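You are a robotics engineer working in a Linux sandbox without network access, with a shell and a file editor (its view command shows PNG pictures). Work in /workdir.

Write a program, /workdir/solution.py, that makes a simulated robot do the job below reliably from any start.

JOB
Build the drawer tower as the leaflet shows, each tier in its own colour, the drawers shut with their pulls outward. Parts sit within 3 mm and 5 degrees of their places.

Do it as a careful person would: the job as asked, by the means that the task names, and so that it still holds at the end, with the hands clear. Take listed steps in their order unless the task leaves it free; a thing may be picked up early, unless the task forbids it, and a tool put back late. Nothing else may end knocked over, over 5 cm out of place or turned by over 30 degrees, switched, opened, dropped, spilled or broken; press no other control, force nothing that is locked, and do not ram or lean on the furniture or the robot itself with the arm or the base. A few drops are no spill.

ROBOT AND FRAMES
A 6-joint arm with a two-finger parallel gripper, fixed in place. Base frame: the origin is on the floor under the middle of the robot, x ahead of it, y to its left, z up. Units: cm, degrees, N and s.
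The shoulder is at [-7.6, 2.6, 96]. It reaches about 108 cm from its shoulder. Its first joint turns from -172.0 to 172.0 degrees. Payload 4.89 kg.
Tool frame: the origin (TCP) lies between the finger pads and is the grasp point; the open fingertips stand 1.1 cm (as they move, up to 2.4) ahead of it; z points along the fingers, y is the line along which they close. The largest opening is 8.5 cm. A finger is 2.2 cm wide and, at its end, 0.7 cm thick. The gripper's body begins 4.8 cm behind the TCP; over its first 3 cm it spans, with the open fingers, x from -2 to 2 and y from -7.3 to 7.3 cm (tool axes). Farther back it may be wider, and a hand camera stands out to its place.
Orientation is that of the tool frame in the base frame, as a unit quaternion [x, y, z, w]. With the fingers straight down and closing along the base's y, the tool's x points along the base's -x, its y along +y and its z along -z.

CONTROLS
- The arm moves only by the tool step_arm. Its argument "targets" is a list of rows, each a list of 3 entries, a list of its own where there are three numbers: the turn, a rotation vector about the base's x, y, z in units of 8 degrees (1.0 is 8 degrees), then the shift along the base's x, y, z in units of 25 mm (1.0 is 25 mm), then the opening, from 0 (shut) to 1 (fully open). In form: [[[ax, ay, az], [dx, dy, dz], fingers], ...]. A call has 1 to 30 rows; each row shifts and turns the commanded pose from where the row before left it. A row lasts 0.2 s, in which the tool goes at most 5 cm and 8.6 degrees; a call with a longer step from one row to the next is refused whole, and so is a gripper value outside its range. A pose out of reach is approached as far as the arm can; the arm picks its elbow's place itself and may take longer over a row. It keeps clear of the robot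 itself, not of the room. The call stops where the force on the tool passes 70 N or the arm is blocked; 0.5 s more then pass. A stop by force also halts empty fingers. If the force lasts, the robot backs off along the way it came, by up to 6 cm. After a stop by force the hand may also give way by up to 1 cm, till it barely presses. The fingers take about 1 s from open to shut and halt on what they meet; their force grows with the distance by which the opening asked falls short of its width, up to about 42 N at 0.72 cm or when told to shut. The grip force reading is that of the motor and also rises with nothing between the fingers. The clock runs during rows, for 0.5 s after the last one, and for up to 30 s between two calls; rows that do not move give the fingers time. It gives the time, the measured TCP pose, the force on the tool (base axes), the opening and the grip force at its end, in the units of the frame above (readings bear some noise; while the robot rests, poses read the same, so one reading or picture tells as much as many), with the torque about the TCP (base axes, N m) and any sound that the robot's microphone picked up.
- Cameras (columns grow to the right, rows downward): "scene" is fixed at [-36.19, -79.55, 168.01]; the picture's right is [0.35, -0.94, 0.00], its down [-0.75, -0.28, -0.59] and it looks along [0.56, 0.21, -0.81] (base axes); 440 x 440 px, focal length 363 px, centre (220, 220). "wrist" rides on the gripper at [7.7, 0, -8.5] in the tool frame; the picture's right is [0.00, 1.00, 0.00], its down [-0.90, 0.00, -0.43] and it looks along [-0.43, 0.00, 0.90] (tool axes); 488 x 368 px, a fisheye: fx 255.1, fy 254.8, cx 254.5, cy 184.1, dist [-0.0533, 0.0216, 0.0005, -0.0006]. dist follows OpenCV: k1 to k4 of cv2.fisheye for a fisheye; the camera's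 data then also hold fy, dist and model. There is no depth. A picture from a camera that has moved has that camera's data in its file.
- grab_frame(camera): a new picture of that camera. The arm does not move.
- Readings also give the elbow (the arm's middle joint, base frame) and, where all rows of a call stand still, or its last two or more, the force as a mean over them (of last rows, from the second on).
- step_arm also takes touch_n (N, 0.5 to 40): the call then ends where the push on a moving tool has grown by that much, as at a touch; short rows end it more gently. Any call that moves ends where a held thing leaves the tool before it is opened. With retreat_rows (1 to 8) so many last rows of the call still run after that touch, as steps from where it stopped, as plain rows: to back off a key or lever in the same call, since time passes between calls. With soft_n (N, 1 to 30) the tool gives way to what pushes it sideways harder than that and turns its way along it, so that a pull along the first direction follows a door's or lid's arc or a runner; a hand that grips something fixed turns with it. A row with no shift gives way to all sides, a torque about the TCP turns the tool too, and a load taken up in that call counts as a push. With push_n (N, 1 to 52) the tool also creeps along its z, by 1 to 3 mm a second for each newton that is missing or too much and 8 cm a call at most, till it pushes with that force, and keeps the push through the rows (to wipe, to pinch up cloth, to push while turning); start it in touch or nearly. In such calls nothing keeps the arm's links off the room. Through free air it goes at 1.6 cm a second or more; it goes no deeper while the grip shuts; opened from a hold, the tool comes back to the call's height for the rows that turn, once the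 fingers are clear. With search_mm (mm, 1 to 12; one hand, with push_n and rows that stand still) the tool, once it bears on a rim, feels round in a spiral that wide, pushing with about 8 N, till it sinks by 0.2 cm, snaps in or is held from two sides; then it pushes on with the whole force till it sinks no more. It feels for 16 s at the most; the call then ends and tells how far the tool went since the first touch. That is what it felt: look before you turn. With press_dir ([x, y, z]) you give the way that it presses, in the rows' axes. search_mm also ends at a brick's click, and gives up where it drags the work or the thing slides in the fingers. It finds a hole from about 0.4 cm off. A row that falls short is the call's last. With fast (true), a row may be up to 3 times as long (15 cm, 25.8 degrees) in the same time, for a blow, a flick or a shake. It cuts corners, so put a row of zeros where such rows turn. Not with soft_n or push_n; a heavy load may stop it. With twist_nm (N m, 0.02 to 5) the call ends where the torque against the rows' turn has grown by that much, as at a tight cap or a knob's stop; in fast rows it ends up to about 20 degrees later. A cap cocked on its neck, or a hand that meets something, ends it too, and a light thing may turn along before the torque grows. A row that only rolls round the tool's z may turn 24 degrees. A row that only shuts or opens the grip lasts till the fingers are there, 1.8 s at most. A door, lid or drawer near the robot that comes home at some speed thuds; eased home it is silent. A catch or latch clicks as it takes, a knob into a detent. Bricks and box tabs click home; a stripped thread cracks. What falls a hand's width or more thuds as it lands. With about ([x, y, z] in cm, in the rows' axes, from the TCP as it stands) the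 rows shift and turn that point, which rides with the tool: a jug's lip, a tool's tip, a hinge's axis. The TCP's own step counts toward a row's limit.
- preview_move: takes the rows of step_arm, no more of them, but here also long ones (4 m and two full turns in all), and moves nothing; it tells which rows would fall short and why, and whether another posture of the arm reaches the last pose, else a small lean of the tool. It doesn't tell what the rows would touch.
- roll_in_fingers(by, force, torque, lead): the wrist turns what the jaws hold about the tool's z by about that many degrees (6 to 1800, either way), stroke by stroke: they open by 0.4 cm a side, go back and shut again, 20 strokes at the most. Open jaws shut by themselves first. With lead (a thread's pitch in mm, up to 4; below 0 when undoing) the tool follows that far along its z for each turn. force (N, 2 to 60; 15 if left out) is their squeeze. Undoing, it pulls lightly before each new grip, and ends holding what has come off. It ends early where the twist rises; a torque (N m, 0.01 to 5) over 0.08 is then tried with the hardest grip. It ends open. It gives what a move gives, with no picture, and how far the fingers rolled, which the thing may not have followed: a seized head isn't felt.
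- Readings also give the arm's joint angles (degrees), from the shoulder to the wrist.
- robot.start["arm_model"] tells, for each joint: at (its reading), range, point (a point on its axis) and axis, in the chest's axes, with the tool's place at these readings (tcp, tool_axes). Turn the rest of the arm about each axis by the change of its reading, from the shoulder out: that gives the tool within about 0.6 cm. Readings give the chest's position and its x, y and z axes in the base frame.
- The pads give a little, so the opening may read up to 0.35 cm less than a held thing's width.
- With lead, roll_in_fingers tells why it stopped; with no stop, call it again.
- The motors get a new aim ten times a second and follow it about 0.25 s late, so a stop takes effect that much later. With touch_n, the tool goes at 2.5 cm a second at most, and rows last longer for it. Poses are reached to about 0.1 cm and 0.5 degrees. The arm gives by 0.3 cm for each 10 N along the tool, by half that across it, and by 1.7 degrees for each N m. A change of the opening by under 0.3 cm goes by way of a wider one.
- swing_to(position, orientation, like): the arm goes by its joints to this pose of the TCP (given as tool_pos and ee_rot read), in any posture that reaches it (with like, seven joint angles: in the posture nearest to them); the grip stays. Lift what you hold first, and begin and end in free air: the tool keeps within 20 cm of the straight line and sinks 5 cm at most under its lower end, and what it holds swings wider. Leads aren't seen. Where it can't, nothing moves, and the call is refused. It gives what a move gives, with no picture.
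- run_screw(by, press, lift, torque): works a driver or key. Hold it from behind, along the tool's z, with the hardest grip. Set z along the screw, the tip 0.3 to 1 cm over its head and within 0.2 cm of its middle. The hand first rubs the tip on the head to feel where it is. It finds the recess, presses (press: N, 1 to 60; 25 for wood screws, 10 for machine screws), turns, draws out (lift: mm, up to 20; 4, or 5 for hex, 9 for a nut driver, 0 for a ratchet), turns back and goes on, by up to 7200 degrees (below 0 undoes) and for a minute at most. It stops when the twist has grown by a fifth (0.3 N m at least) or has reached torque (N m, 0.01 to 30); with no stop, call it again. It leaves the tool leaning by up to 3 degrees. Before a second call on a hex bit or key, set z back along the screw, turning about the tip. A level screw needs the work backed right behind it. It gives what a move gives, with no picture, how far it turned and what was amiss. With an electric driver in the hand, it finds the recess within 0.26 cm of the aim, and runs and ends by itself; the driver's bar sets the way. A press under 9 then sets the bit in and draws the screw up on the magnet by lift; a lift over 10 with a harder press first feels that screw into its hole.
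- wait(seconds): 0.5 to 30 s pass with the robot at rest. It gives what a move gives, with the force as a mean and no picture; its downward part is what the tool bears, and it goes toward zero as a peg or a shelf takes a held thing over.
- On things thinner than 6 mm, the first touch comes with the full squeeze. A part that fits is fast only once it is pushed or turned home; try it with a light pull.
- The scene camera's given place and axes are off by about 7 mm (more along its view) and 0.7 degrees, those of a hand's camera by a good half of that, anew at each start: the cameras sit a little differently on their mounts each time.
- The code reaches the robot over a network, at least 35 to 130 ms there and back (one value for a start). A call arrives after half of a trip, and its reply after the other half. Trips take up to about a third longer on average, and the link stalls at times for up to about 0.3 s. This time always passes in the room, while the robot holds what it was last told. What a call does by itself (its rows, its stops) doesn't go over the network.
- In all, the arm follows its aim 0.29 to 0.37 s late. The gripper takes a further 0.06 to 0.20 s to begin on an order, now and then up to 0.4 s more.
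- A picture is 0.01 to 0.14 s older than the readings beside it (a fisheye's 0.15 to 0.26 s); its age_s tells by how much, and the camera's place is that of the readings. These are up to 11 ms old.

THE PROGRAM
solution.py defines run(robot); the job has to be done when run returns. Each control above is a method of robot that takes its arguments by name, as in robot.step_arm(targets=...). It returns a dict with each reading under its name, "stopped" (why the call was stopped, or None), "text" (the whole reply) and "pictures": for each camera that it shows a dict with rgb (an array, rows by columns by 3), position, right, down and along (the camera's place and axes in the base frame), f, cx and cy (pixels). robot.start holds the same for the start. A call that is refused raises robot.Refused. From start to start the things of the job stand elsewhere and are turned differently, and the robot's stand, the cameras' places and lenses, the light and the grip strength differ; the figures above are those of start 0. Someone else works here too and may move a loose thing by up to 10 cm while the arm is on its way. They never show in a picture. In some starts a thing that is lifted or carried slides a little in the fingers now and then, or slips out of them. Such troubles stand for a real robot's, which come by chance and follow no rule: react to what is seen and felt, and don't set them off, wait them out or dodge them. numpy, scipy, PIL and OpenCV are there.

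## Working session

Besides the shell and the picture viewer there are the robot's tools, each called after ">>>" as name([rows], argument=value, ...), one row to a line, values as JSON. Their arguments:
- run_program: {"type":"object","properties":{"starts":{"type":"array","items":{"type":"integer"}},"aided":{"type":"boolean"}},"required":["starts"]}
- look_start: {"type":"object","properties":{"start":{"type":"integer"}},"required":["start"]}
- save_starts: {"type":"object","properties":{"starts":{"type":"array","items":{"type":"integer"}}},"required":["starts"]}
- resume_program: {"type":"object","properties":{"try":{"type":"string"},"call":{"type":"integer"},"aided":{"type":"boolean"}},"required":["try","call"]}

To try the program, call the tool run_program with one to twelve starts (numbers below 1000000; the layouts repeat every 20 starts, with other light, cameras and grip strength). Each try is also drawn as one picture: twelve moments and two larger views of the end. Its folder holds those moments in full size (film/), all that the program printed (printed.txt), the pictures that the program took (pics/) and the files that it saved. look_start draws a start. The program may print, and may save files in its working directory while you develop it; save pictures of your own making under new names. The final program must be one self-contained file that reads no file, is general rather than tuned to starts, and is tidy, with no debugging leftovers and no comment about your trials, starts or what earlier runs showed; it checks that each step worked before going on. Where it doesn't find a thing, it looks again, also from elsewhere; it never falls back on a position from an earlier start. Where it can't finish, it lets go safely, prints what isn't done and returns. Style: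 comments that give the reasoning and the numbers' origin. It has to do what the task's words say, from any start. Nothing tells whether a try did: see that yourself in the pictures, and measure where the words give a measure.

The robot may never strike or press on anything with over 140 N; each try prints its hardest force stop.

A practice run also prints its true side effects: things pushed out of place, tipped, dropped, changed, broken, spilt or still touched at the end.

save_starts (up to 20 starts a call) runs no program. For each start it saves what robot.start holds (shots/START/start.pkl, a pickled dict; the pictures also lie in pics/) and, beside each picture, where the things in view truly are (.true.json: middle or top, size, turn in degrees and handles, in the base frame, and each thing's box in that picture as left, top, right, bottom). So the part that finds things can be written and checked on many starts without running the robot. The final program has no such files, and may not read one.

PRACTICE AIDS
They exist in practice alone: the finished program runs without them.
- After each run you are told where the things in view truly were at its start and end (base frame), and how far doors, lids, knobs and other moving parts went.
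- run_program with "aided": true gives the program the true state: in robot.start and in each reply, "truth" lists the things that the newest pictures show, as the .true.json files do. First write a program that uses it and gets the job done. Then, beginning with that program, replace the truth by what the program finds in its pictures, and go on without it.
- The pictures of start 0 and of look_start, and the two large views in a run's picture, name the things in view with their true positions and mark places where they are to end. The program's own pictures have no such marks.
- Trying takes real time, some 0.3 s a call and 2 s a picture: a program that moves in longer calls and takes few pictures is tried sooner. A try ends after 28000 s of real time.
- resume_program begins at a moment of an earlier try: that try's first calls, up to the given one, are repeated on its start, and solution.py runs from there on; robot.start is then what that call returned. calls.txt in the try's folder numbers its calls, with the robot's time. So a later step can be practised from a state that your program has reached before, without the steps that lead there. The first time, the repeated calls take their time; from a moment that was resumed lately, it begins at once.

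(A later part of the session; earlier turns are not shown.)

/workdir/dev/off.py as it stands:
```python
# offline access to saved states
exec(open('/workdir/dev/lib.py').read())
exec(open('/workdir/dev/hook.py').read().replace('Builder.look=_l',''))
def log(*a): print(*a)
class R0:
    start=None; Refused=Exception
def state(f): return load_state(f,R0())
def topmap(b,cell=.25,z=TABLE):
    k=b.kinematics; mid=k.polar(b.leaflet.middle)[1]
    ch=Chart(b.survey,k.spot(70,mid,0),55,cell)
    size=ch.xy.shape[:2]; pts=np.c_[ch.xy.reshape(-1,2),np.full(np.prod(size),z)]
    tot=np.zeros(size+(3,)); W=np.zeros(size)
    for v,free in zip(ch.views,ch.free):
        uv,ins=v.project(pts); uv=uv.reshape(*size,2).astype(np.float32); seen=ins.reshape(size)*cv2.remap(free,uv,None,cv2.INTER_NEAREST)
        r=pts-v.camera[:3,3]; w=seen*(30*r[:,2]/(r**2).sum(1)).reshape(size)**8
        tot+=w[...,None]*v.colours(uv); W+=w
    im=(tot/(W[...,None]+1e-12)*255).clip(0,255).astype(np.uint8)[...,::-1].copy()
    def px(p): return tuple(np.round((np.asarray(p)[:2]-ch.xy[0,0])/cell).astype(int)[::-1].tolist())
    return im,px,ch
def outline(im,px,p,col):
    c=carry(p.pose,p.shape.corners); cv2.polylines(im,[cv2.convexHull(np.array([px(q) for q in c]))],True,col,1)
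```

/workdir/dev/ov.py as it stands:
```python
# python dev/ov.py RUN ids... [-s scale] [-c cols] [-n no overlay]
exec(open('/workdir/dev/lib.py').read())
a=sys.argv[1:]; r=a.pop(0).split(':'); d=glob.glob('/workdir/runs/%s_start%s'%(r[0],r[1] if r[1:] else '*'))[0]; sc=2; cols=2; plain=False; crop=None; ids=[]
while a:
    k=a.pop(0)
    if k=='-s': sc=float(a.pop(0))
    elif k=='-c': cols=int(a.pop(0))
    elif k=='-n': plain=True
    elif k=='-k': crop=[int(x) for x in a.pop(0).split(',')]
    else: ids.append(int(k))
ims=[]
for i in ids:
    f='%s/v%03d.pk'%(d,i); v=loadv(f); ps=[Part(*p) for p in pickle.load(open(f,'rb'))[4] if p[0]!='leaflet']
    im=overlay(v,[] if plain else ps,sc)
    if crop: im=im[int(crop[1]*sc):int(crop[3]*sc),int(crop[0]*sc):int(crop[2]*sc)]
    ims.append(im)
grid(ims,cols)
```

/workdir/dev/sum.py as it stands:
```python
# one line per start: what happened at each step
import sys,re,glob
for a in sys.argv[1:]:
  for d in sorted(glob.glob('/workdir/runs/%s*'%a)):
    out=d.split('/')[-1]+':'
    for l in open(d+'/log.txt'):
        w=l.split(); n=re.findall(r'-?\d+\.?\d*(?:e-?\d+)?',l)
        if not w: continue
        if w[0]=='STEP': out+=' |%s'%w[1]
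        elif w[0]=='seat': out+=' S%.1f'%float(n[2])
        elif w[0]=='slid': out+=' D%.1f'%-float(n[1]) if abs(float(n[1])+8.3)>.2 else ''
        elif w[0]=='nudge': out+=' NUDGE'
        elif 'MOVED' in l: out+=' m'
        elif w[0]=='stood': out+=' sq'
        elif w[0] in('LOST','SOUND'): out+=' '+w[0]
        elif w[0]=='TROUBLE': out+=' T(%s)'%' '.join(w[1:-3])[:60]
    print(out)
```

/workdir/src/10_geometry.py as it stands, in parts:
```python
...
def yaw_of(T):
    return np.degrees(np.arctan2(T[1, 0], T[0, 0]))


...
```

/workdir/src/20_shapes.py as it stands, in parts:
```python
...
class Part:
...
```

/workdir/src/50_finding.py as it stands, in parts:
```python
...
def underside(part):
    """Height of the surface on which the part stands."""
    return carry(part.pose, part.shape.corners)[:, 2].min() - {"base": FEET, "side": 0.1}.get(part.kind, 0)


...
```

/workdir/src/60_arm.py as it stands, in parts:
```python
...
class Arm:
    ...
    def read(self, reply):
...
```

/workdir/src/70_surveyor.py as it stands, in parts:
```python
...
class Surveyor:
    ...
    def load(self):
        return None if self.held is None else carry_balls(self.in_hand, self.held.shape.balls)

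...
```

```bash
cd /workdir; python dev/sum.py 046 | sed 's/ S-\?0\.[01]//g; s/ S-0.2//g; s/ D9.[123]//g' | cut -c1-700; grep -h -E "lean|trued|ASTRAY" runs/046*/log.txt | cut -c1-120
```

```text
046_start1100: |0 |1 |2 S0.5 |3 |4 S0.2 |5 |6 S0.7 S0.7 m S0.7 S0.8 S0.8 S0.8 S0.3 |7 m sq |8 |9 |10 m sq |11 |12 m |13 D3.2 |14 m |14 D3.3 |15 m D3.9 |16 D3.9 |17
046_start1101: |0 |1 |2 |3 |4 S0.2 |5 |6 |7 |8 |9 LOST T(a part slipped out of the fingers) |10 |11 m sq m |12 LOST T(a part slipped out of the fingers) T(the arm stopped in row 1: the held thing left the tool; the ) |13 LOST T(a part slipped out of the fingers) D3.4 |14 |14 m D3.3 |15 m D3.8 |16 LOST T(a part slipped out of the fingers) D3.8 |17
046_start1102: |0 |1 S0.5 |2 S0.5 |3 |4 |5 |6 |7 S0.7 |8 |9 |10 |11 |12 |13 D9.0 D9.0 D3.2 |14 |14 D3.1 |15 D3.9 |16 T(the fingers met something on their way down to the blue smal) T(the fingers met something on their way down to the blue smal) T(the fingers met something on their way down to the blue smal) T(the fingers met something on their way down to the blue smal) T(the fingers met something on their way down to the blue smal) D3.8 |17
046_start1103: |0 m |1 |2 S0.5 |3 |4 |5 |6 |7 |8 |9 |10 |11 S0.7 S0.5 |12 |13 D3.2 |14 T(the white small drawer does not stand as it was last seen) m D2.8 |15 D3.7 |16 |16 D3.8 |17
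046_start1104: |0 |1 |2 |3 |4 m |5 m m |6 |7 |8 |9 |10 m |11 |12 |13 D3.3 |14 |14 D3.2 |15 D3.8 |16 D3.7 |17
046_start1105: |0 |1 S0.6 |2 |3 |4 S0.2 |5 S0.2 |6 |7 |8 |9 |10 |11 |12 |13 D3.3 |14 |14 D3.3 |15 D3.9 |16 |16 D3.7 |17
046_start1106: |0 |1 |2 |3 |4 |5 S0.2 |6 |7 |8 |9 |10 |11 |12 |13 m D3.4 |14 |14 D3.2 |15 D3.8 |16 D3.9 |17
046_start1107: |0 T(the pink base does not stand as it was last seen) |1 |2 |3 |4 |5 |6 |7 |8 |9 |10 |11 |12 |13 D3.3 |14 D3.2 |15 D3.9 |16 D3.8 |17
046_start1108: |0 |1 m sq |2 |3 NUDGE |4 |5 S0.2 |6 |7 |8 |9 m |10 m sq |11 m sq |12 |13 m m D3.4 |14 |14 D3.4 |15 D8.9 D3.8 |16 D3.7 |17
046_start1109: |0 |1 T(the pink side does not stand as it was last seen) m sq m |2 m sq |3 |4 S-0.3 |5 m m S2.0 m S1.6 |6 S0.2 |7 m T(the white deck is not seen where it was built) m sq m m T(the white deck is not seen where it was built) m sq m m S0.9 m sq |8 T(no white side was found) NUDGE NUDGE S-0.5 |9 S-0.5 |10 m S-0.5 |11 m m sq m |12 T(the blue top does not stand as it was last seen) T(the fingers met something on their way down to the blue top) T(the fingers met something on their way down to the blue top) T(the fingers met something on their way down to the blue top) S0.3 |13 |13 D8.8 D8.8 D8.9 D8.8 D8.7 D8.7 D8.7 D8.7 D8.7 D8.7 D8.7 D8.6 D8.6 D8.6 D8.7 D8.7 D8.7 D8.6 D8.7 D8.6 D8.
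046_start1110: |0 |1 m m sq |2 S0.5 S0.5 sq S0.7 |3 |4 |5 |6 |7 m sq m |8 |9 |10 |11 |12 |13 T(the white small drawer does not stand as it was last seen) D2.7 |14 LOST T(a part slipped out of the fingers) |14 D3.2 |15 D3.7 |16 m D3.7 |17 S1.6
046_start1111: |0 |1 |2 m sq |3 S0.2 |4 S0.2 |5 S0.2 |6 |7 |8 |9 m |10 m sq |11 |12 |13 D3.3 |14 D3.4 |15 D3.8 |16 |16 D3.8 |17
  check 58 white side 0.86 [ 0.01  0.   -0.01  0.38  0.29 -0.02] ASTRAY 0.76
  check 114 pink wide drawer 0.93 [-0.04 -0.27  0.04 -0.8  -0.03  0.1 ] ASTRAY 0.67
  lean 118 [-0.03  0.12 16.2  -0.    0.   -0.45]
  trued 0.28 [ 0.51 -0.22  0.39]
  lean 120 [-0.06 -0.05 16.2  -0.    0.    0.26]
  check 35 yellow divider 0.95 [-0.01  0.01  0.01  0.45  0.06  0.22] ASTRAY 0.83
  check 138 pink wide drawer 0.86 [-0.06 -0.19  0.04 -0.11  0.08  0.64] ASTRAY 0.70
  lean 141 [-0.01 -0.08 16.2  -0.   -0.    0.08]
  check 50 white side 0.61 [-0.   -0.15  0.01 -0.35 -0.06  0.29] ASTRAY 0.51
  check 54 white side 0.64 [ 0.02 -0.31 -0.01  0.03 -0.17  0.2 ] ASTRAY 0.50
  check 92 white small drawer 0.82 [ 0.06  0.07  0.01 -0.17  0.4  -0.09] ASTRAY 0.71
  check 140 pink wide drawer 0.93 [ 0.02 -0.42  0.01 -1.46 -0.02 -0.17] ASTRAY 0.67
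  lean 144 [-0.02  0.29 16.2  -0.    0.    0.1 ]
  trued 0.28 [ 0.01 -0.17 -0.2 ]
  lean 146 [-0.05  0.   16.2   0.    0.   -0.25]
  check 27 pink side 0.8 [-0.03  0.02 -0.03  0.33  0.27  0.29] ASTRAY 0.67
  check 36 yellow divider 0.93 [ 0.03 -0.03 -0.    0.45 -0.07  0.17] ASTRAY 0.84
  lean 118 [ 0.02  0.18 16.2  -0.    0.    0.  ]
  trued 0.26 [-0.1  -0.29  0.34]
  lean 120 [ 0.02  0.08 16.2  -0.    0.    0.03]
  lean 111 [-0.03 -0.06 16.2   0.    0.    0.  ]
  check 27 pink side 0.82 [ 0.04 -0.01  0.01  0.1  -0.42 -0.08] ASTRAY 0.74
  check 36 yellow divider 0.94 [-0.01 -0.    0.02  0.49  0.07 -0.12] ASTRAY 0.84
  check 50 white side 0.74 [ 0.04 -0.06  0.04  0.57 -0.51 -0.18] ASTRAY 0.66
  check 54 white side 0.65 [-0.02 -0.21 -0.03 -0.56  0.15  0.08] ASTRAY 0.52
  check 64 blue side 0.81 [-0.09  0.    0.1   0.89  0.32 -0.8 ] ASTRAY 0.70
  check 114 pink wide drawer 0.79 [-0.07 -0.14 -0.01  0.14  0.07  0.45] ASTRAY 0.61
  lean 117 [ 0.11  0.24 16.2   0.    0.    0.09]
  trued 0.27 [ 0.57 -0.39  0.22]
  lean 119 [ 0.11  0.05 16.2   0.    0.   -0.  ]
  check 108 pink wide drawer 0.9 [ 0.04 -0.27  0.01 -2.74 -0.11 -0.43] ASTRAY 0.74
  check 109 pink wide drawer 0.81 [ 0.11 -0.26  0.04 -2.33 -0.12 -0.14] ASTRAY 0.69
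  lean 113 [-0.05  0.12 16.2  -0.   -0.   -0.1 ]
  lean 110 [-0.06  0.19 16.2  -0.    0.    0.19]
  trued 0.3 [ 0.6  -0.63  0.8 ]
  lean 112 [-0.06 -0.   16.2  -0.    0.   -0.13]
  check 50 white side 0.86 [ 0.03 -0.03 -0.    0.78 -0.16  0.14] ASTRAY 0.76
  check 111 pink wide drawer 0.81 [-0.11 -0.24 -0.01 -0.6  -0.09  0.14] ASTRAY 0.66
  lean 115 [ 0.05  0.21 16.2  -0.    0.    0.26]
  trued 0.3 [ 0.06 -0.14  0.1 ]
  lean 117 [ 0.04 -0.04 16.2  -0.    0.   -0.05]
  check 40 yellow divider 0.91 [ 0.07 -0.06  0.02  0.36  0.06  0.17] ASTRAY 0.80
  check 44 yellow divider 0.92 [-0.01 -0.02  0.02  0.5   0.1  -0.19] ASTRAY 0.81
  check 69 blue side 0.86 [-0.04 -0.1   0.04 -0.09  0.29  0.06] ASTRAY 0.77
  lean 130 [ 0.07  0.15 16.2  -0.   -0.    0.48]
  trued 0.3 [ 0.27 -0.02  0.11]
  lean 132 [ 0.06  0.03 16.2  -0.   -0.    0.43]
  check 27 pink side 0.79 [ 0.01 -0.15  0.11  0.21  0.18  0.53] ASTRAY 0.69
  check 36 yellow divider 0.94 [ 0.04 -0.02  0.02  0.47  0.05 -0.07] ASTRAY 0.84
  check 40 yellow divider 0.91 [-0.04  0.15  0.04  0.13 -0.06  0.47] ASTRAY 0.79
  check 50 white side 0.86 [ 0.01  0.02 -0.02  0.5   0.02 -0.16] ASTRAY 0.78
  check 109 pink cup 0.89 [-0.17  0.03  0.05  0.07  0.2  -0.16] ASTRAY 0.56
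  check 110 pink wide drawer 0.77 [-0.05 -0.19 -0.   -0.35  0.13  0.25] ASTRAY 0.66
  lean 113 [ 0.01  0.16 16.2  -0.    0.    0.05]
  trued 0.29 [ 0.18 -0.22  0.25]
  lean 115 [-0.    0.05 16.2  -0.    0.    0.35]
```

```bash
cd /workdir && awk '/STEP 6 /,/STEP 10 /' runs/046_start1109/log.txt | cut -c1-170 | head -90
```

```text
STEP 6 ('deck', 'white') 474.9 call 261
plan white deck 0.0 [-38.67  27.39 111.79 139.17  90.     8.86] [-69.33  42.92  73.55 116.48  90.    79.14]
  refit 64 white deck 0.73 38.6 [ 0.03  0.02 -0.01 -0.   -0.    0.11]
  gripped 0.41 24.9 [-0.18  0.16  0.06] [ 0.   -0.    0.08  0.31 -0.14 -0.23]
  taken 65 white deck [-0.04  0.07 -0.02 -0.02  0.01 -0.1 ]
  lifted 0.41 [ 0.27  0.1  -1.13] 496.8
  held 66 white deck 0.61 0.62 0.67  [ 0.05 -0.   -0.01  0.29  0.    0.06]
  held 67 white deck 0.61 0.58 0.63  [-0.01 -0.   -0.    0.06  0.01  0.04]
  track 67 pink base 0.86 [-0.03 -0.01 -0.16]
  held 68 white deck 0.61 0.63 0.68  [-0.05  0.    0.01  0.07  0.08  0.05]
  held 69 white deck 0.61 0.61 0.66  [ 0.01 -0.    0.    0.14 -0.    0.1 ]
  held 70 white deck 0.61 0.6 0.65  [ 0.01 -0.01  0.    0.07  0.01  0.07]
  held 71 white deck 0.61 0.59 0.64  [-0.01  0.01  0.   -0.09  0.01 -0.02]
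  held 72 white deck 0.61 0.58 0.63  [ 0.02  0.   -0.    0.02 -0.01  0.04]
  held 73 white deck 0.61 0.62 0.67  [-0.   -0.    0.   -0.04  0.04 -0.06]
  held 74 white deck 0.61 0.62 0.67  [ 0.03 -0.   -0.01  0.03 -0.    0.02]
  held 75 white deck 0.61 0.63 0.68  [-0.    0.02 -0.    0.    0.03 -0.04]
  track 75 pink base 0.85 [0.03 0.05 0.03]
  held 76 white deck 0.61 0.67 0.72  [-0.03 -0.02  0.   -0.06  0.09  0.03]
  held 77 white deck 0.61 0.63 0.68  [ 0.01  0.02 -0.01  0.04  0.06  0.03]
  held 78 white deck 0.61 0.62 0.67  [ 0.   -0.02 -0.01  0.07  0.02 -0.02]
  held 79 white deck 0.61 0.64 0.69  [ 0.04  0.03 -0.01 -0.04 -0.03  0.  ]
  held 80 white deck 0.61 0.62 0.67  [-0.02 -0.01 -0.01  0.09 -0.01  0.03]
  held 81 white deck 0.61 0.62 0.67  [ 0.01 -0.    0.   -0.13 -0.   -0.03]
  held 82 white deck 0.61 0.62 0.67  [-0.02  0.   -0.    0.03  0.02 -0.02]
  held 83 white deck 0.61 0.62 0.67  [-0.   -0.    0.01 -0.01 -0.04 -0.03]
  track 83 pink base 0.88 [-0.03 -0.04  0.16]
  held 84 white deck 0.61 0.58 0.63  [ 0.   -0.01 -0.01  0.02 -0.03 -0.03]
  held 85 white deck 0.61 0.63 0.68  [-0.   -0.01 -0.   -0.01  0.01  0.02]
  held 86 white deck 0.61 0.58 0.63  [ 0.    0.   -0.01  0.06  0.04 -0.01]
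  held 87 white deck 0.61 0.62 0.67  [ 0.02  0.02 -0.   -0.05  0.03 -0.02]
  held 88 white deck 0.61 0.62 0.67  [-0.   -0.03  0.   -0.11 -0.    0.06]
  seat [-0.04 -0.06  0.22  0.   -0.04  0.07] 0.41
  track 89 pink base 0.65 [-0.01 -0.05 -0.02]
  check 89 white deck 0.59 [-0.01 -0.02  0.04 -0.09 -0.08  0.02] 
STEP 7 ('side', 'white') 580.9 call 350
plan white side 0.0 [-90.89  59.25  50.06 109.31  90.    44.44] [-64.7   36.76  83.4  120.16  90.    -6.24]
  refit 90 white side 0.79 0.0 [ 0.15  0.18  0.    0.   -0.    0.37]
  gripped 0.9 27.6 [-0.17  0.07 -0.03] [ 0.07 -0.   -0.05 -0.04  0.11  0.14]
  lifted 0.9 [ 0.09  0.33 -0.21] 597.1
  edgewise 91 white side 8 3.7 [0.12 0.35 1.03] MOVED [-0.05 -0.44 -0.02]
  edgewise 92 white side 8 4.7 [ 0.03 -0.2   0.29]  [-0.03  0.04  0.03]
  track 92 white deck 0.44 [-0.03  0.07 -0.14]
TROUBLE the white deck is not seen where it was built call 362 603.6
  edgewise 93 white side 8 3.6 [0.12 0.35 1.03] MOVED [-0.05 -0.3  -0.05]
  stood [-0.05  0.13 -0.31  0.23 -0.    0.1 ]
  gripped 0.88 27.8 [-0.01 -0.28  0.05] [-0.01  0.07 -0.03 -0.17 -0.19  0.14]
  edgewise 94 white side 8 4.8 [0.03 0.3  0.55] MOVED [-0.05 -0.3  -0.27]
  seat [ 0.03  0.05 -0.01 -0.06 -0.02 -0.11] 0.88
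  track 96 white deck 0.55 [-0.01  0.02 -0.14]
  refit 100 blue deck 0.66 23.3 [-0.15  0.2  -0.01  0.    0.    0.23]
around [ 48.13 -56.64  77.  ] 3 lacking [('top', 'blue')]
  refit 102 blue deck 0.65 33.3 [ 0.5   0.13 -0.5   0.   -0.   -0.26]
  refit 104 blue small drawer 0.89 16.2 [-0.16 -0.24 -0.   -0.    0.    0.63]
  refit 105 blue small drawer 0.75 15.0 [ 0.02  0.04 -0.    0.   -0.   -0.44]
  refit 106 white small drawer 0.77 22.7 [-0.01  0.04  0.   -0.    0.    1.11]
  refit 105 pink cup 0.96 0.0 [-0.05 -0.01  0.    0.    0.    0.01]
  refit 105 blue side 0.72 0.0 [ 0.13 -0.06  0.01  0.    0.    1.99]
  refit 106 white side 0.94 0.0 [-0.1  -0.03 -0.   -0.    0.   -0.11]
  refit 105 blue side 0.69 0.0 [-0.09  0.06 -0.01  0.    0.   -0.02]
  refit 106 white side 0.84 0.0 [-0.18 -0.22 -0.    0.    0.   -0.31]
search: lacking [('top', 'blue')]
plan white side 0.0 [-90.9   59.32  49.93 109.24  90.    44.37] [-64.69  36.8   83.32 120.12  90.    -6.1 ]
  refit 109 white side 0.81 0.0 [ 0.24  0.23  0.    0.   -0.    0.05]
  gripped 0.88 27.6 [-2.69  1.1   0.27] [ 0.03 -0.06 -0.1  -0.04  0.11  0.15]
  lifted 0.88 [-0.1   0.26  0.06] 715.8
  edgewise 110 white side 8 3.9 [0.12 0.35 0.97] MOVED [-0.05 -0.64 -0.13]
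  edgewise 111 white side 8 3.5 [ 0.05 -0.2   0.  ]  [-0.07 -0.06  0.3 ]
  track 111 white deck 0.44 [-0.02  0.06 -0.11]
TROUBLE the white deck is not seen where it was built call 427 722.0
  edgewise 112 white side 8 3.7 [0.1  0.25 0.56] MOVED [-0.07 -0.09  0.01]
  stood [-0.03 -0.07 -0.26 -0.02  0.26  0.16]
  gripped 0.87 28.3 [-0.22 -0.19  0.11] [ 0.01 -0.   -0.    0.02  0.26  0.15]
  edgewise 113 white side 8 4.8 [0.03 0.25 0.41] MOVED [-0.08  0.05  0.08]
  seat [ 0.07  0.09 -0.    0.21 -0.07  0.15] 0.87
  track 115 white deck 0.56 [ 0.   -0.    0.02]
  refit 119 blue deck 0.63 35.0 [-0.19 -0.13  0.5   0.   -0.   -2.09]
around [ 48.15 -56.53  77.  ] 3 lacking [('top', 'blue')]
  refit 121 blue deck 0.61 37.1 [-0.84  0.26 -0.01  0.   -0.    2.1 ]
  refit 123 blue small drawer 0.93 19.2 [ 0.02 -0.28 -0.5  -0.    0.   -0.33]
  refit 124 blue small drawer 0.9 17.5 [-0.04  0.05  0.    0.    0.   -1.56]
  refit 124 white small drawer 0.78 25.4 [ 0.14 -0.17 -0.01 -0.   -0.   -0.05]
  refit 124 blue side 0.85 0.0 [ 0.08  0.11 -0.01 -0.    0.   -2.15]
  refit 124 blue side 0.82 0.0 [ 0.    0.12 -0.    0.    0.   -0.03]
  refit 124 white side 0.6 0.0 [ 0.04 -0.12 -0.    0.    0.   -0.08]
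search: lacking [('side', 'white')]
plan white side 0.0 [-89.23  64.9   38.77 103.67  90.    46.13] [-64.69  36.8   83.33 120.13  90.    -6.12]
  refit 128 white side 0.7 0.0 [ 0.23  0.34  0.   -0.    0.    0.28]
  gripped 0.87 27.5 [ 0.02 -0.13  0.07] [-0.03  0.05 -0.02 -0.11 -0.04 -0.26]
  lifted 0.87 [-0.05  0.11  0.  ] 833.5
```

```bash
cd /workdir && awk '/STEP 1 /,/STEP 6 /' runs/046_start1109/log.txt | cut -c1-170 | head -90
```

```text
STEP 1 ('side', 'pink') 170.1 call 67
plan pink side 0.0 [-87.55  73.24  21.84  95.08  90.    47.72] [-64.73  40.98  85.22 126.2   90.    -5.65]
  refit 27 pink side 0.62 0.0 [-0.14  0.22 -0.01  0.   -0.    0.07]
TROUBLE the pink side does not stand as it was last seen call 70 175.8
  refit 28 pink base 0.94 65.0 [ 0.01  0.04  0.02 -0.   -0.    0.17]
  refit 31 blue small drawer 0.9 11.5 [-0.05  0.08 -0.   -0.    0.   -0.2 ]
  refit 29 white small drawer 0.94 0.4 [ 0.11  0.12 -0.   -0.   -0.    1.95]
  refit 31 white small drawer 0.9 16.9 [-0.14  0.15  0.    0.    0.   -1.55]
  refit 29 blue side 0.88 0.0 [-0.16  0.22  0.01  0.    0.    0.86]
  refit 31 blue side 0.72 0.0 [-0.07  0.2  -0.   -0.   -0.    0.39]
  refit 31 white side 0.86 0.0 [-0.1   0.2   0.01  0.    0.    0.39]
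  refit 29 pink side 0.73 0.0 [0.18 0.42 0.01 0.   0.   0.8 ]
  refit 29 pink side 0.87 0.0 [-0.01  0.28  0.   -0.   -0.   -1.45]
  refit 29 yellow divider 0.89 0.0 [-0.23  0.19  0.   -0.    0.    0.08]
  refit 29 yellow divider 0.89 0.0 [-0.2   0.24  0.   -0.    0.    0.12]
  refit 31 white side 0.83 0.0 [-0.09  0.18 -0.01 -0.   -0.    0.54]
around [ 23.2  -89.14  77.  ] 3 lacking [('top', 'blue')]
  refit 33 blue deck 0.68 23.7 [ 0.19  0.09  0.01  0.   -0.   -0.07]
  refit 32 white deck 0.89 33.3 [-0.05  0.13 -0.02 -0.    0.    0.09]
  refit 34 pink wide drawer 0.89 18.9 [ 0.02 -0.   -0.    0.    0.   -0.15]
  refit 36 blue small drawer 0.86 13.7 [ 0.12  0.57  0.5   0.    0.   -0.48]
  refit 37 blue small drawer 0.81 14.2 [ 0.   -0.24  0.01  0.   -0.    2.16]
  refit 37 white small drawer 0.74 18.9 [-0.11 -0.19 -0.   -0.    0.   -0.14]
  refit 36 pink cup 0.93 0.0 [ 0.    0.08 -0.    0.    0.   -0.31]
  refit 36 blue side 0.61 0.0 [ 0.29 -0.34 -0.01  0.    0.   -0.74]
  refit 37 blue side 0.81 0.0 [-0.16 -0.27 -0.   -0.    0.   -0.19]
  refit 37 white side 0.9 0.0 [-0.15 -0.27 -0.01 -0.    0.   -0.24]
  refit 37 pink side 0.79 0.0 [-0.17 -0.24 -0.02 -0.    0.   -1.29]
  refit 36 yellow divider 0.82 0.0 [ 0.51 -0.15  0.    0.    0.   -0.17]
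  refit 36 yellow divider 0.56 0.0 [ 0.43 -0.22  0.   -0.    0.   -0.43]
  refit 37 white side 0.81 0.0 [-0.11 -0.2  -0.    0.    0.   -0.35]
search: lacking [('top', 'blue')]
plan pink side 0.0 [ -87.54   72.62   23.13   95.75   90.   -131.78] [-64.7   40.91  85.31 126.22  90.    -5.8 ]
  refit 40 pink side 0.85 0.0 [ 0.2   0.5  -0.   -0.    0.    0.83]
  gripped 0.88 27.8 [-0.07  0.1   0.19] [-0.04  0.1  -0.11  0.06  0.15 -0.16]
  lifted 0.88 [0.07 0.28 0.01] 251.3
  edgewise 41 pink side 8 3.5 [-0.05 -0.2   0.56]  [ 0.05 -0.02  0.13]
  edgewise 42 pink side 8 3.8 [0.07 0.35 0.99] MOVED [0.02 0.36 0.04]
  track 42 pink base 0.91 [-0.01  0.05 -0.04]
  stood [-0.14  0.04 -0.81  0.01  0.24 -0.34]
  gripped 0.9 27.7 [-0.06 -0.05 -0.08] [ 0.01 -0.04 -0.03  0.14 -0.21  0.38]
  edgewise 43 pink side 8 4.4 [0.05 0.8  0.54] MOVED [ 0.03  0.41 -0.14]
  seat [ 0.02  0.    0.   -0.26 -0.16 -0.13] 0.9
  track 44 pink base 0.89 [-0.   -0.04  0.26]
  check 44 pink side 0.82 [ 0.01  0.08  0.01 -0.01  0.02 -0.31] 
STEP 2 ('side', 'pink') 287.1 call 131
plan pink side 1.0 [-83.69  74.84  20.49 101.62  97.79  50.9 ] [-76.47  37.84  94.65 142.02  86.96 -17.52]
  refit 45 pink side 0.66 0.0 [-0.04  0.1  -0.01  0.    0.    0.  ]
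  gripped 0.89 27.9 [ 0.29  0.13 -0.04] [-0.03 -0.04 -0.02 -0.15 -0.01  0.13]
  lifted 0.89 [-0.3   0.03 -0.02] 307.2
  edgewise 46 pink side 8 4.1 [ 0.07 -0.2   0.69]  [-0.05 -0.36 -0.01]
  edgewise 47 pink side 8 3.1 [-0.05  0.3  -1.39] MOVED [-0.02 -0.25  0.08]
  track 47 pink base 0.78 [ 0.03 -0.09  0.28]
  stood [-0.01  0.07 -0.73  0.23 -0.28 -0.24]
  gripped 0.89 27.8 [-0.1  -0.15  0.05] [-0.04  0.01  0.02  0.03 -0.55  0.03]
  edgewise 48 pink side 8 4.6 [-0.07  0.05  0.  ]  [-0.04 -0.19  0.02]
  seat [-0.03  0.04 -0.02  0.16 -0.22  0.15] 0.89
  track 49 pink base 0.9 [ 0.01 -0.04  0.02]
  check 49 pink side 0.91 [ 0.01 -0.02  0.    0.03 -0.02  0.26] 
STEP 3 ('wide drawer', 'pink') 338.8 call 165
plan pink wide drawer 0.0 [-80.48  21.92 118.95 140.88  90.    53.13] [-70.95  34.51  95.14 129.65  90.    77.45]
  refit 50 pink wide drawer 0.9 23.2 [ 0.04 -0.02  0.02 -0.    0.   -0.03]
  gripped 0.3 23.4 [0.08 0.17 0.13] [ 0.02  0.05  0.08  0.05 -0.11 -0.2 ]
  taken 51 pink wide drawer [ 0.02  0.04 -0.   -0.02 -0.15 -0.24]
  lifted 0.3 [ 0.21 -0.01 -0.64] 359.0
  held 52 pink wide drawer 0.81 0.89 0.94  [ 0.01  0.02 -0.   -0.69 -0.01 -0.11]
  held 53 pink wide drawer 0.81 0.83 0.88  [-0.02 -0.02 -0.01 -0.39 -0.03 -0.05]
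  track 53 pink base 0.88 [-0.02  0.05 -0.44]
  eased [ 0.1  -0.73  5.3   0.   -2.75  0.1 ] [-0.9 -0.5 -0.6]
  eased [ 0.11 -0.71  4.61  0.   -2.75  0.1 ] [ 0.8  0.3 -1.4]
  eased [-0.19 -0.74  4.59  0.   -2.75  0.1 ] [ 0.2  0.2 -1. ]
  eased [-0.18 -0.71  3.88  0.18  0.06  0.01] [-0.7 -0.2 -0.8]
  eased [-0.06 -0.72  3.46  0.18  0.06  0.01] [-0.5 -0.1 -0.9]
  eased [-0.01 -0.7   0.62  0.18  0.06  0.01] [-0.3 -1.  -1.1]
  eased [-0.07 -0.    0.65 -0.04  0.12  0.02] [-0.2  0.1 -0.5]
  seat [ 0.01  0.05  0.04  0.12 -0.16  0.01] 0.27
  track 54 pink base 0.9 [-0.    0.04  0.27]
  check 54 pink wide drawer 0.95 [ 0.04  0.    0.02  0.02 -0.05  0.28] 
STEP 4 ('divider', 'yellow') 391.4 call 204
plan yellow divider 0.0 [-98.25  44.95  78.63 123.57  90.    36.83] [-68.5   39.83  86.03 125.86  90.   -10.21]
  refit 55 yellow divider 0.84 0.0 [-0.38 -0.25  0.    0.    0.   -0.2 ]
  gripped 0.28 22.7 [-0.29  0.26  0.02] [-0.   -0.   -0.11 -0.32 -0.13 -0.05]
  lifted 0.28 [-0.21  0.11  0.36] 412.5
  edgewise 56 yellow divider 3 4.2 [-0.23 -0.2  -0.4 ]  [-0.06  0.01 -0.13]
  edgewise 57 yellow divider 3 3.4 [-0.12 -0.2   0.  ]  [-0.03  0.06 -0.13]
  track 57 pink base 0.82 [-0.03 -0.01  0.08]
  track 57 pink wide drawer 0.93 [-0.03  0.02 -0.24]
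  seat [-0.01 -0.01 -0.35 -0.01 -0.15 -0.1 ] 0.28
  track 58 pink base 0.88 [ 0.01 -0.06 -0.03]
  track 58 pink wide drawer 0.91 [ 0.01 -0.09  0.35]
```

View /workdir/runs/046_start1109/film.png

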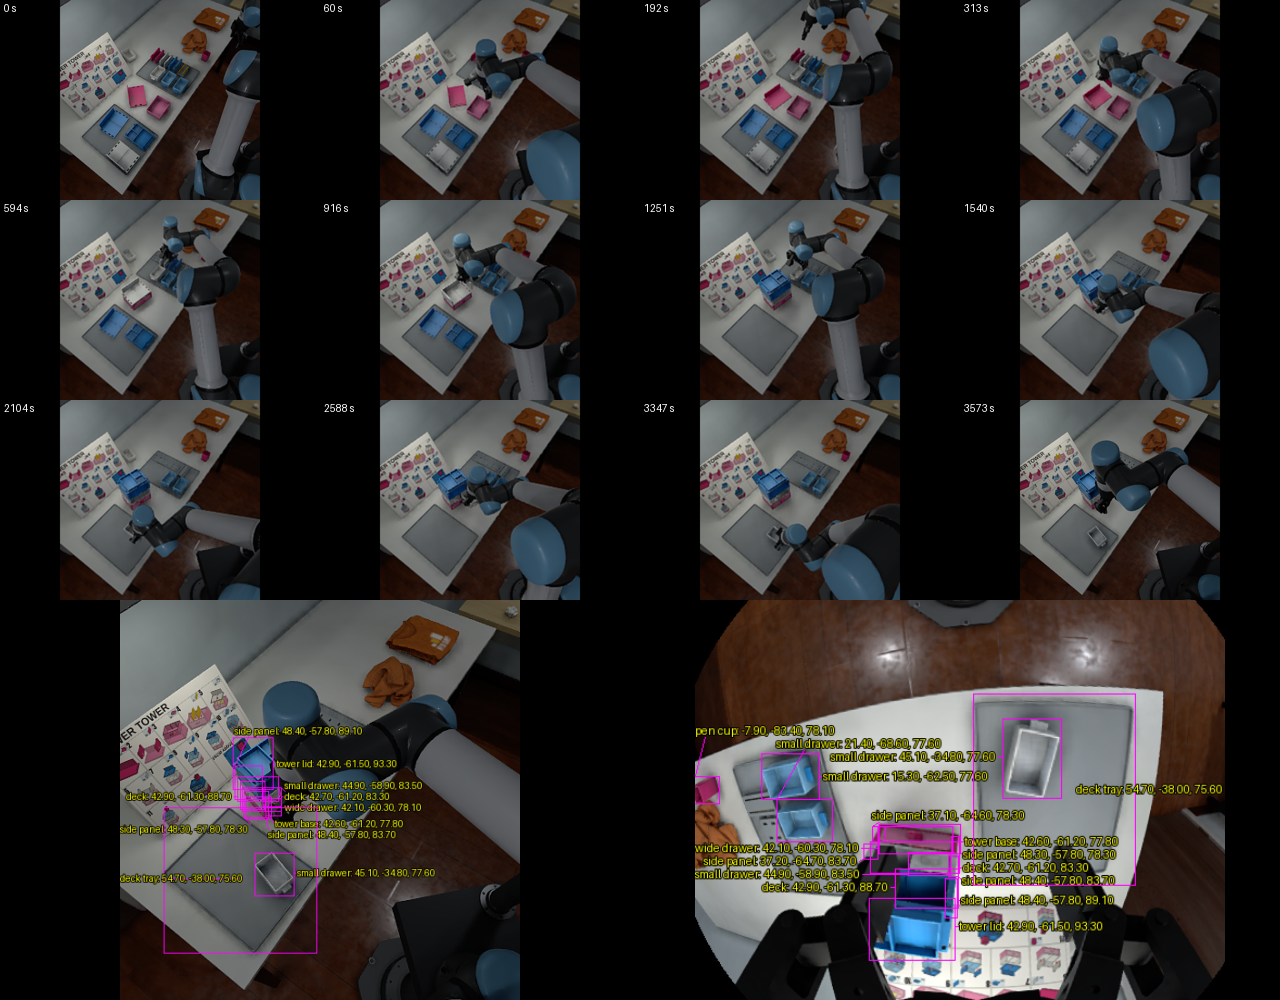

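```bash
cd /workdir && awk '1;/STEP 1 /{exit}' runs/046_start1109/log.txt | cut -c1-170 | head -40;  awk '/STEP 4 /,/STEP 6 /' runs/046_start1109/log.txt | cut -c1-170 | tail -22; grep -h mount runs/04[246]*/log.txt | cut -c1-100
```

```text
mount [-0.06  0.01  0.34 -0.42 -0.07  0.04] 0.501435761493326 [-0.02 -0.05  0.  ]
  refit 11 pink base 0.98 36.4 [ 0.01 -0.01 -0.01  0.    0.   -0.01]
  refit 13 blue deck 0.64 12.8 [ 0.08 -0.04  0.    0.   -0.    0.31]
  refit 12 pink wide drawer 0.91 11.6 [ 0.   -0.   -0.   -0.    0.   -0.02]
  refit 19 pink base 0.93 42.8 [-0.01  0.08  0.01  0.    0.   -0.2 ]
  refit 15 blue deck 0.69 17.4 [-0.64 -0.42  0.5   0.   -0.   -0.21]
  refit 15 white deck 0.88 20.9 [-0.14 -0.33  0.04  0.    0.   -0.  ]
  refit 16 pink wide drawer 0.9 14.1 [-0.05  0.02 -0.    0.    0.    0.16]
  refit 17 blue small drawer 0.95 12.6 [ 0.26 -0.17 -0.51 -0.    0.   -1.16]
  refit 18 blue small drawer 0.87 10.8 [ 0.32  0.43 -0.    0.    0.    0.06]
  refit 18 white small drawer 0.77 14.4 [ 0.43  0.55  0.   -0.   -0.    1.99]
  refit 18 blue side 0.75 0.0 [-0.08  0.18 -0.01  0.    0.    1.06]
  refit 18 blue side 0.8 0.0 [ 0.06  0.18 -0.02 -0.    0.   -1.88]
  refit 18 white side 0.54 0.0 [ 0.06  0.05 -0.03  0.    0.   -0.68]
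  refit 18 white side 0.85 0.0 [ 0.24  0.2  -0.03 -0.    0.   -0.45]
  refit 18 yellow divider 0.88 0.0 [-0.06  0.13 -0.    0.    0.    0.09]
  refit 18 yellow divider 0.88 0.0 [-0.09  0.11 -0.   -0.   -0.    0.05]
search: lacking [('top', 'blue')]
STEP 0 ('base', 'pink') 126.7 call 44
place 78 -1.5 70.5 -59 0 2.5
place 54 0.5 67.5 -59 15 1.4
place 45 0.5 70.5 -62 0 2.1
place 29 2.0 69.0 -57 -15 0.5
place 20 3.0 70.5 -62 30 2.1
place 3 5.0 69.0 -64 15 0.7
  refit 22 pink base 0.97 53.7 [ 0.06 -0.14  0.01  0.    0.    0.12]
  gripped 0.41 24.8 [0.34 1.08 0.55] [ 0.08  0.05 -0.02  0.08 -0.24  0.13]
  taken 23 pink base [-0.01  0.05  0.   -0.    0.04 -0.12]
  lifted 0.41 [-0.13  0.13 -3.68] 151.5
  held 24 pink base 0.93 0.96 1.01  [-0.   -0.   -0.01  0.64 -0.    0.1 ]
  held 25 pink base 0.93 0.98 1.03  [-0.01  0.03 -0.02  0.27 -0.05  0.06]
  refit 26 pink base 0.98 60.2 [-0.03  0.01 -0.03 -0.   -0.   -0.09]
STEP 1 ('side', 'pink') 170.1 call 67
  track 57 pink base 0.82 [-0.03 -0.01  0.08]
  track 57 pink wide drawer 0.93 [-0.03  0.02 -0.24]
  seat [-0.01 -0.01 -0.35 -0.01 -0.15 -0.1 ] 0.28
  track 58 pink base 0.88 [ 0.01 -0.06 -0.03]
  track 58 pink wide drawer 0.91 [ 0.01 -0.09  0.35]
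  check 58 yellow divider 0.95 [ 0.02  0.02 -0.01 -0.01  0.01 -0.29] 
STEP 5 ('divider', 'yellow') 431.6 call 231
plan yellow divider 0.0 [-96.47  47.52  73.66 121.18  90.    41.61] [-71.73  39.75  86.18 125.93  90.   -13.62]
  refit 59 yellow divider 0.77 0.0 [ 0.25  0.25 -0.    0.    0.    2.79]
  gripped 0.31 22.7 [0.14 0.18 0.01] [-0.01  0.03  0.01  0.11  0.04 -0.04]
  lifted 0.31 [-0.04  0.2  -0.1 ] 448.0
  edgewise 60 yellow divider 3 1.5 [ 0.    1.2  -0.95] MOVED [-0.01 -0.03 -0.  ]
  edgewise 61 yellow divider 3 1.7 [ 0.    1.4  -0.27] MOVED [-0.05 -0.12  0.12]
  track 61 pink base 0.85 [ 0.04  0.04 -0.04]
  track 61 pink wide drawer 0.94 [-0.05 -0.02  0.18]
  seat [-0.06  0.02  2.04  0.06  0.18 -0.22] 0.31
  edgewise 62 yellow divider 3 1.7 [0.03 1.75 0.54] MOVED [-0.02 -0.11  0.11]
  seat [ 0.04  0.02  1.62 -0.07 -0.08  0.18] 0.31
  track 63 pink base 0.89 [0.01 0.02 0.08]
  track 63 pink wide drawer 0.9 [ 0.01 -0.04 -0.3 ]
  check 63 yellow divider 0.84 [ 0.01 -0.02  0.01  0.   -0.    0.44] 
STEP 6 ('deck', 'white') 474.9 call 261
mount [-0.16  0.25 -0.19 -0.39  0.06 -0.14] 0.018628120681967175 [-0.03 -0.05  0.  ]
mount [ 0.36  0.04  0.73  0.33  0.37 -0.35] -0.06627116379465292 [-0.03  0.06  0.  ]
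mount [-0.01  0.51  0.23 -0.21  0.6  -0.18] 0.06302965505045677 [0.04 0.03 0.  ]
mount [ 0.12  0.1  -0.06 -0.14 -0.4   0.19] -0.05038433711554546 [-0.06  0.04  0.  ]
mount [ 0.06  0.34 -0.39  0.22 -0.28  0.18] -0.028580702483921527 [-0.   -0.05  0.  ]
mount [ 0.1  -0.08  0.7  -0.29 -0.19 -0.22] 0.07824284846060436 [-0.02  0.06  0.  ]
mount [ 0.36 -0.03 -0.13 -0.16 -0.22 -0.36] 0.0006619871966790924 [-0.05 -0.05  0.  ]
mount [ 0.36  0.02  0.26 -0.2  -0.04 -0.03] -0.021502758381629405 [0.03 0.04 0.  ]
mount [-0.    0.37 -0.17  0.1   0.42 -0.02] -0.01965290846756318 [-0.07  0.02  0.  ]
mount [ 0.39 -0.05 -1.32 -0.14  0.36 -0.09] 0.06721105134762695 [-0.05 -0.02  0.  ]
mount [ 0.21 -0.23 -0.31 -0.09 -0.51 -0.09] -0.02617043809162567 [-0.04  0.01  0.  ]
mount [-0.    0.15  0.24 -0.12 -0.23 -0.01] -0.07689684622999948 [-0.03  0.04  0.  ]
mount [-0.36  0.38  0.06 -0.27  0.1   0.02] 0.019347107687792686 [0.05 0.01 0.  ]
mount [ 0.25 -0.11  0.25 -0.61 -0.1  -0.07] 0.017816449166986104 [-0.08  0.    0.  ]
mount [-0.03 -0.06 -0.12  0.16 -0.05 -0.69] 0.05247604977770948 [ 0.05 -0.01  0.  ]
mount [ 0.14 -0.45 -0.18 -0.29  0.39 -0.12] -0.03153813250999349 [ 0.04 -0.06  0.  ]
mount [ 0.19 -0.01  0.12  0.2   0.08  0.15] -0.07965048468909686 [0.05 0.02 0.  ]
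mount [ 0.21 -0.22 -0.16  0.17  0.12  0.16] -0.007686797216337027 [0.03 0.06 0.  ]
mount [-0.31 -0.17  0.19  0.03  0.09  0.09] -0.039678123372013374 [-0.05  0.02  0.  ]
mount [ 0.1  -0.08  0.52  0.1   0.13  0.13] -0.02013211325962061 [0.03 0.02 0.  ]
mount [-0.23  0.08 -0.03  0.29 -0.04  0.55] 0.010327283211694294 [-0.03 -0.03  0.  ]
mount [-0.16  0.04  1.05  0.25 -0.01  0.12] -0.27741004863129604 [-0.05 -0.01  0.  ]
mount [ 0.36  0.38 -0.37  0.07 -0.19  0.36] 0.0027708953112153267 [0.02 0.06 0.  ]
mount [-0.16  0.16  0.39 -0.3  -0.05 -0.11] -0.03614162016114619 [-0.04  0.    0.  ]
mount [ 0.2  -0.26 -0.34 -0.23 -0.2  -0.19] -0.015007376940701533 [ 0.02 -0.06  0.  ]
mount [-0.34  0.08 -0.08 -0.02  0.12  0.04] -0.013922667020494828 [ 0.05 -0.04  0.  ]
mount [ 0.06 -0.02 -0.65 -0.5  -0.12  0.12] 0.025982390263266097 [ 0.05 -0.04  0.  ]
mount [ 0.23 -0.12  0.19 -0.19  0.05 -0.04] -0.05001750507977931 [-0.02 -0.04  0.  ]
mount [-0.13 -0.13 -0.27  0.24 -0.17  0.52] -0.020179868791814215 [-0.    0.07  0.  ]
mount [ 0.42  0.25 -0.39 -0.07 -0.58  0.07] 0.005610145103645436 [-0.04 -0.02  0.  ]
mount [-0.36 -0.39  0.42 -0.67  0.06  0.01] -0.03554078355813317 [ 0.05 -0.02  0.  ]
mount [ 0.05 -0.22 -0.95 -0.48  0.    0.24] -0.003840203137116305 [-0.01 -0.05  0.  ]
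mount [ 0.11 -0.02  0.36 -0.65  0.07  0.18] -0.022650320599737483 [ 0.06 -0.02  0.  ]
mount [-0.06  0.01  0.34 -0.42 -0.07  0.04] 0.501435761493326 [-0.02 -0.05  0.  ]
mount [-0.26  0.13  0.56  0.32 -0.16 -0.15] -0.07444880764171558 [-0.03 -0.05  0.  ]
mount [-0.08  0.25 -0.44 -0.01 -0.21 -0.04] 0.04791014155993878 [-0.02  0.06  0.  ]
```

```bash
cd /workdir && python dev/ov.py 046:1109 1 2 8 11 13 15 -s 1.1 -c 3; cat > /tmp/x.py <<'E'
exec(open('/workdir/dev/off.py').read())
for i in (9,14,22):
    print(i)
    for k,c,p in pickle.load(open('runs/046_start1109/v%03d.pk'%i,'rb'))[4]:
        q=Part(k,c,p)
        if k in('base','deck','top','wide drawer'): print(' ',q,q.middle,round(yaw_of(p)),round(underside(q),2))
E
python /tmp/x.py
```

```text
9
  pink base [ 42.39 -61.98  77.99] -90 75.15
  blue deck [ 44.68 -35.63  77.56] 132 74.93
  white deck [ 54.27 -27.04  77.62] -48 74.99
  pink wide drawer [ 30.32 -50.38  77.21] -134 75.13
14
  pink base [ 42.45 -61.97  78.32] -90 75.49
  blue deck [ 44.82 -35.64  77.64] 133 75.0
  white deck [ 54.08 -27.06  78.14] -48 75.5
  pink wide drawer [ 30.42 -50.37  77.58] -134 75.5
22
  pink base [ 42.45 -61.89  78.33] -90 75.49
  blue deck [ 44.18 -36.06  78.13] 132 75.5
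  white deck [ 53.94 -27.39  78.18] -48 75.54
  pink wide drawer [ 30.37 -50.36  77.58] -133 75.5
```

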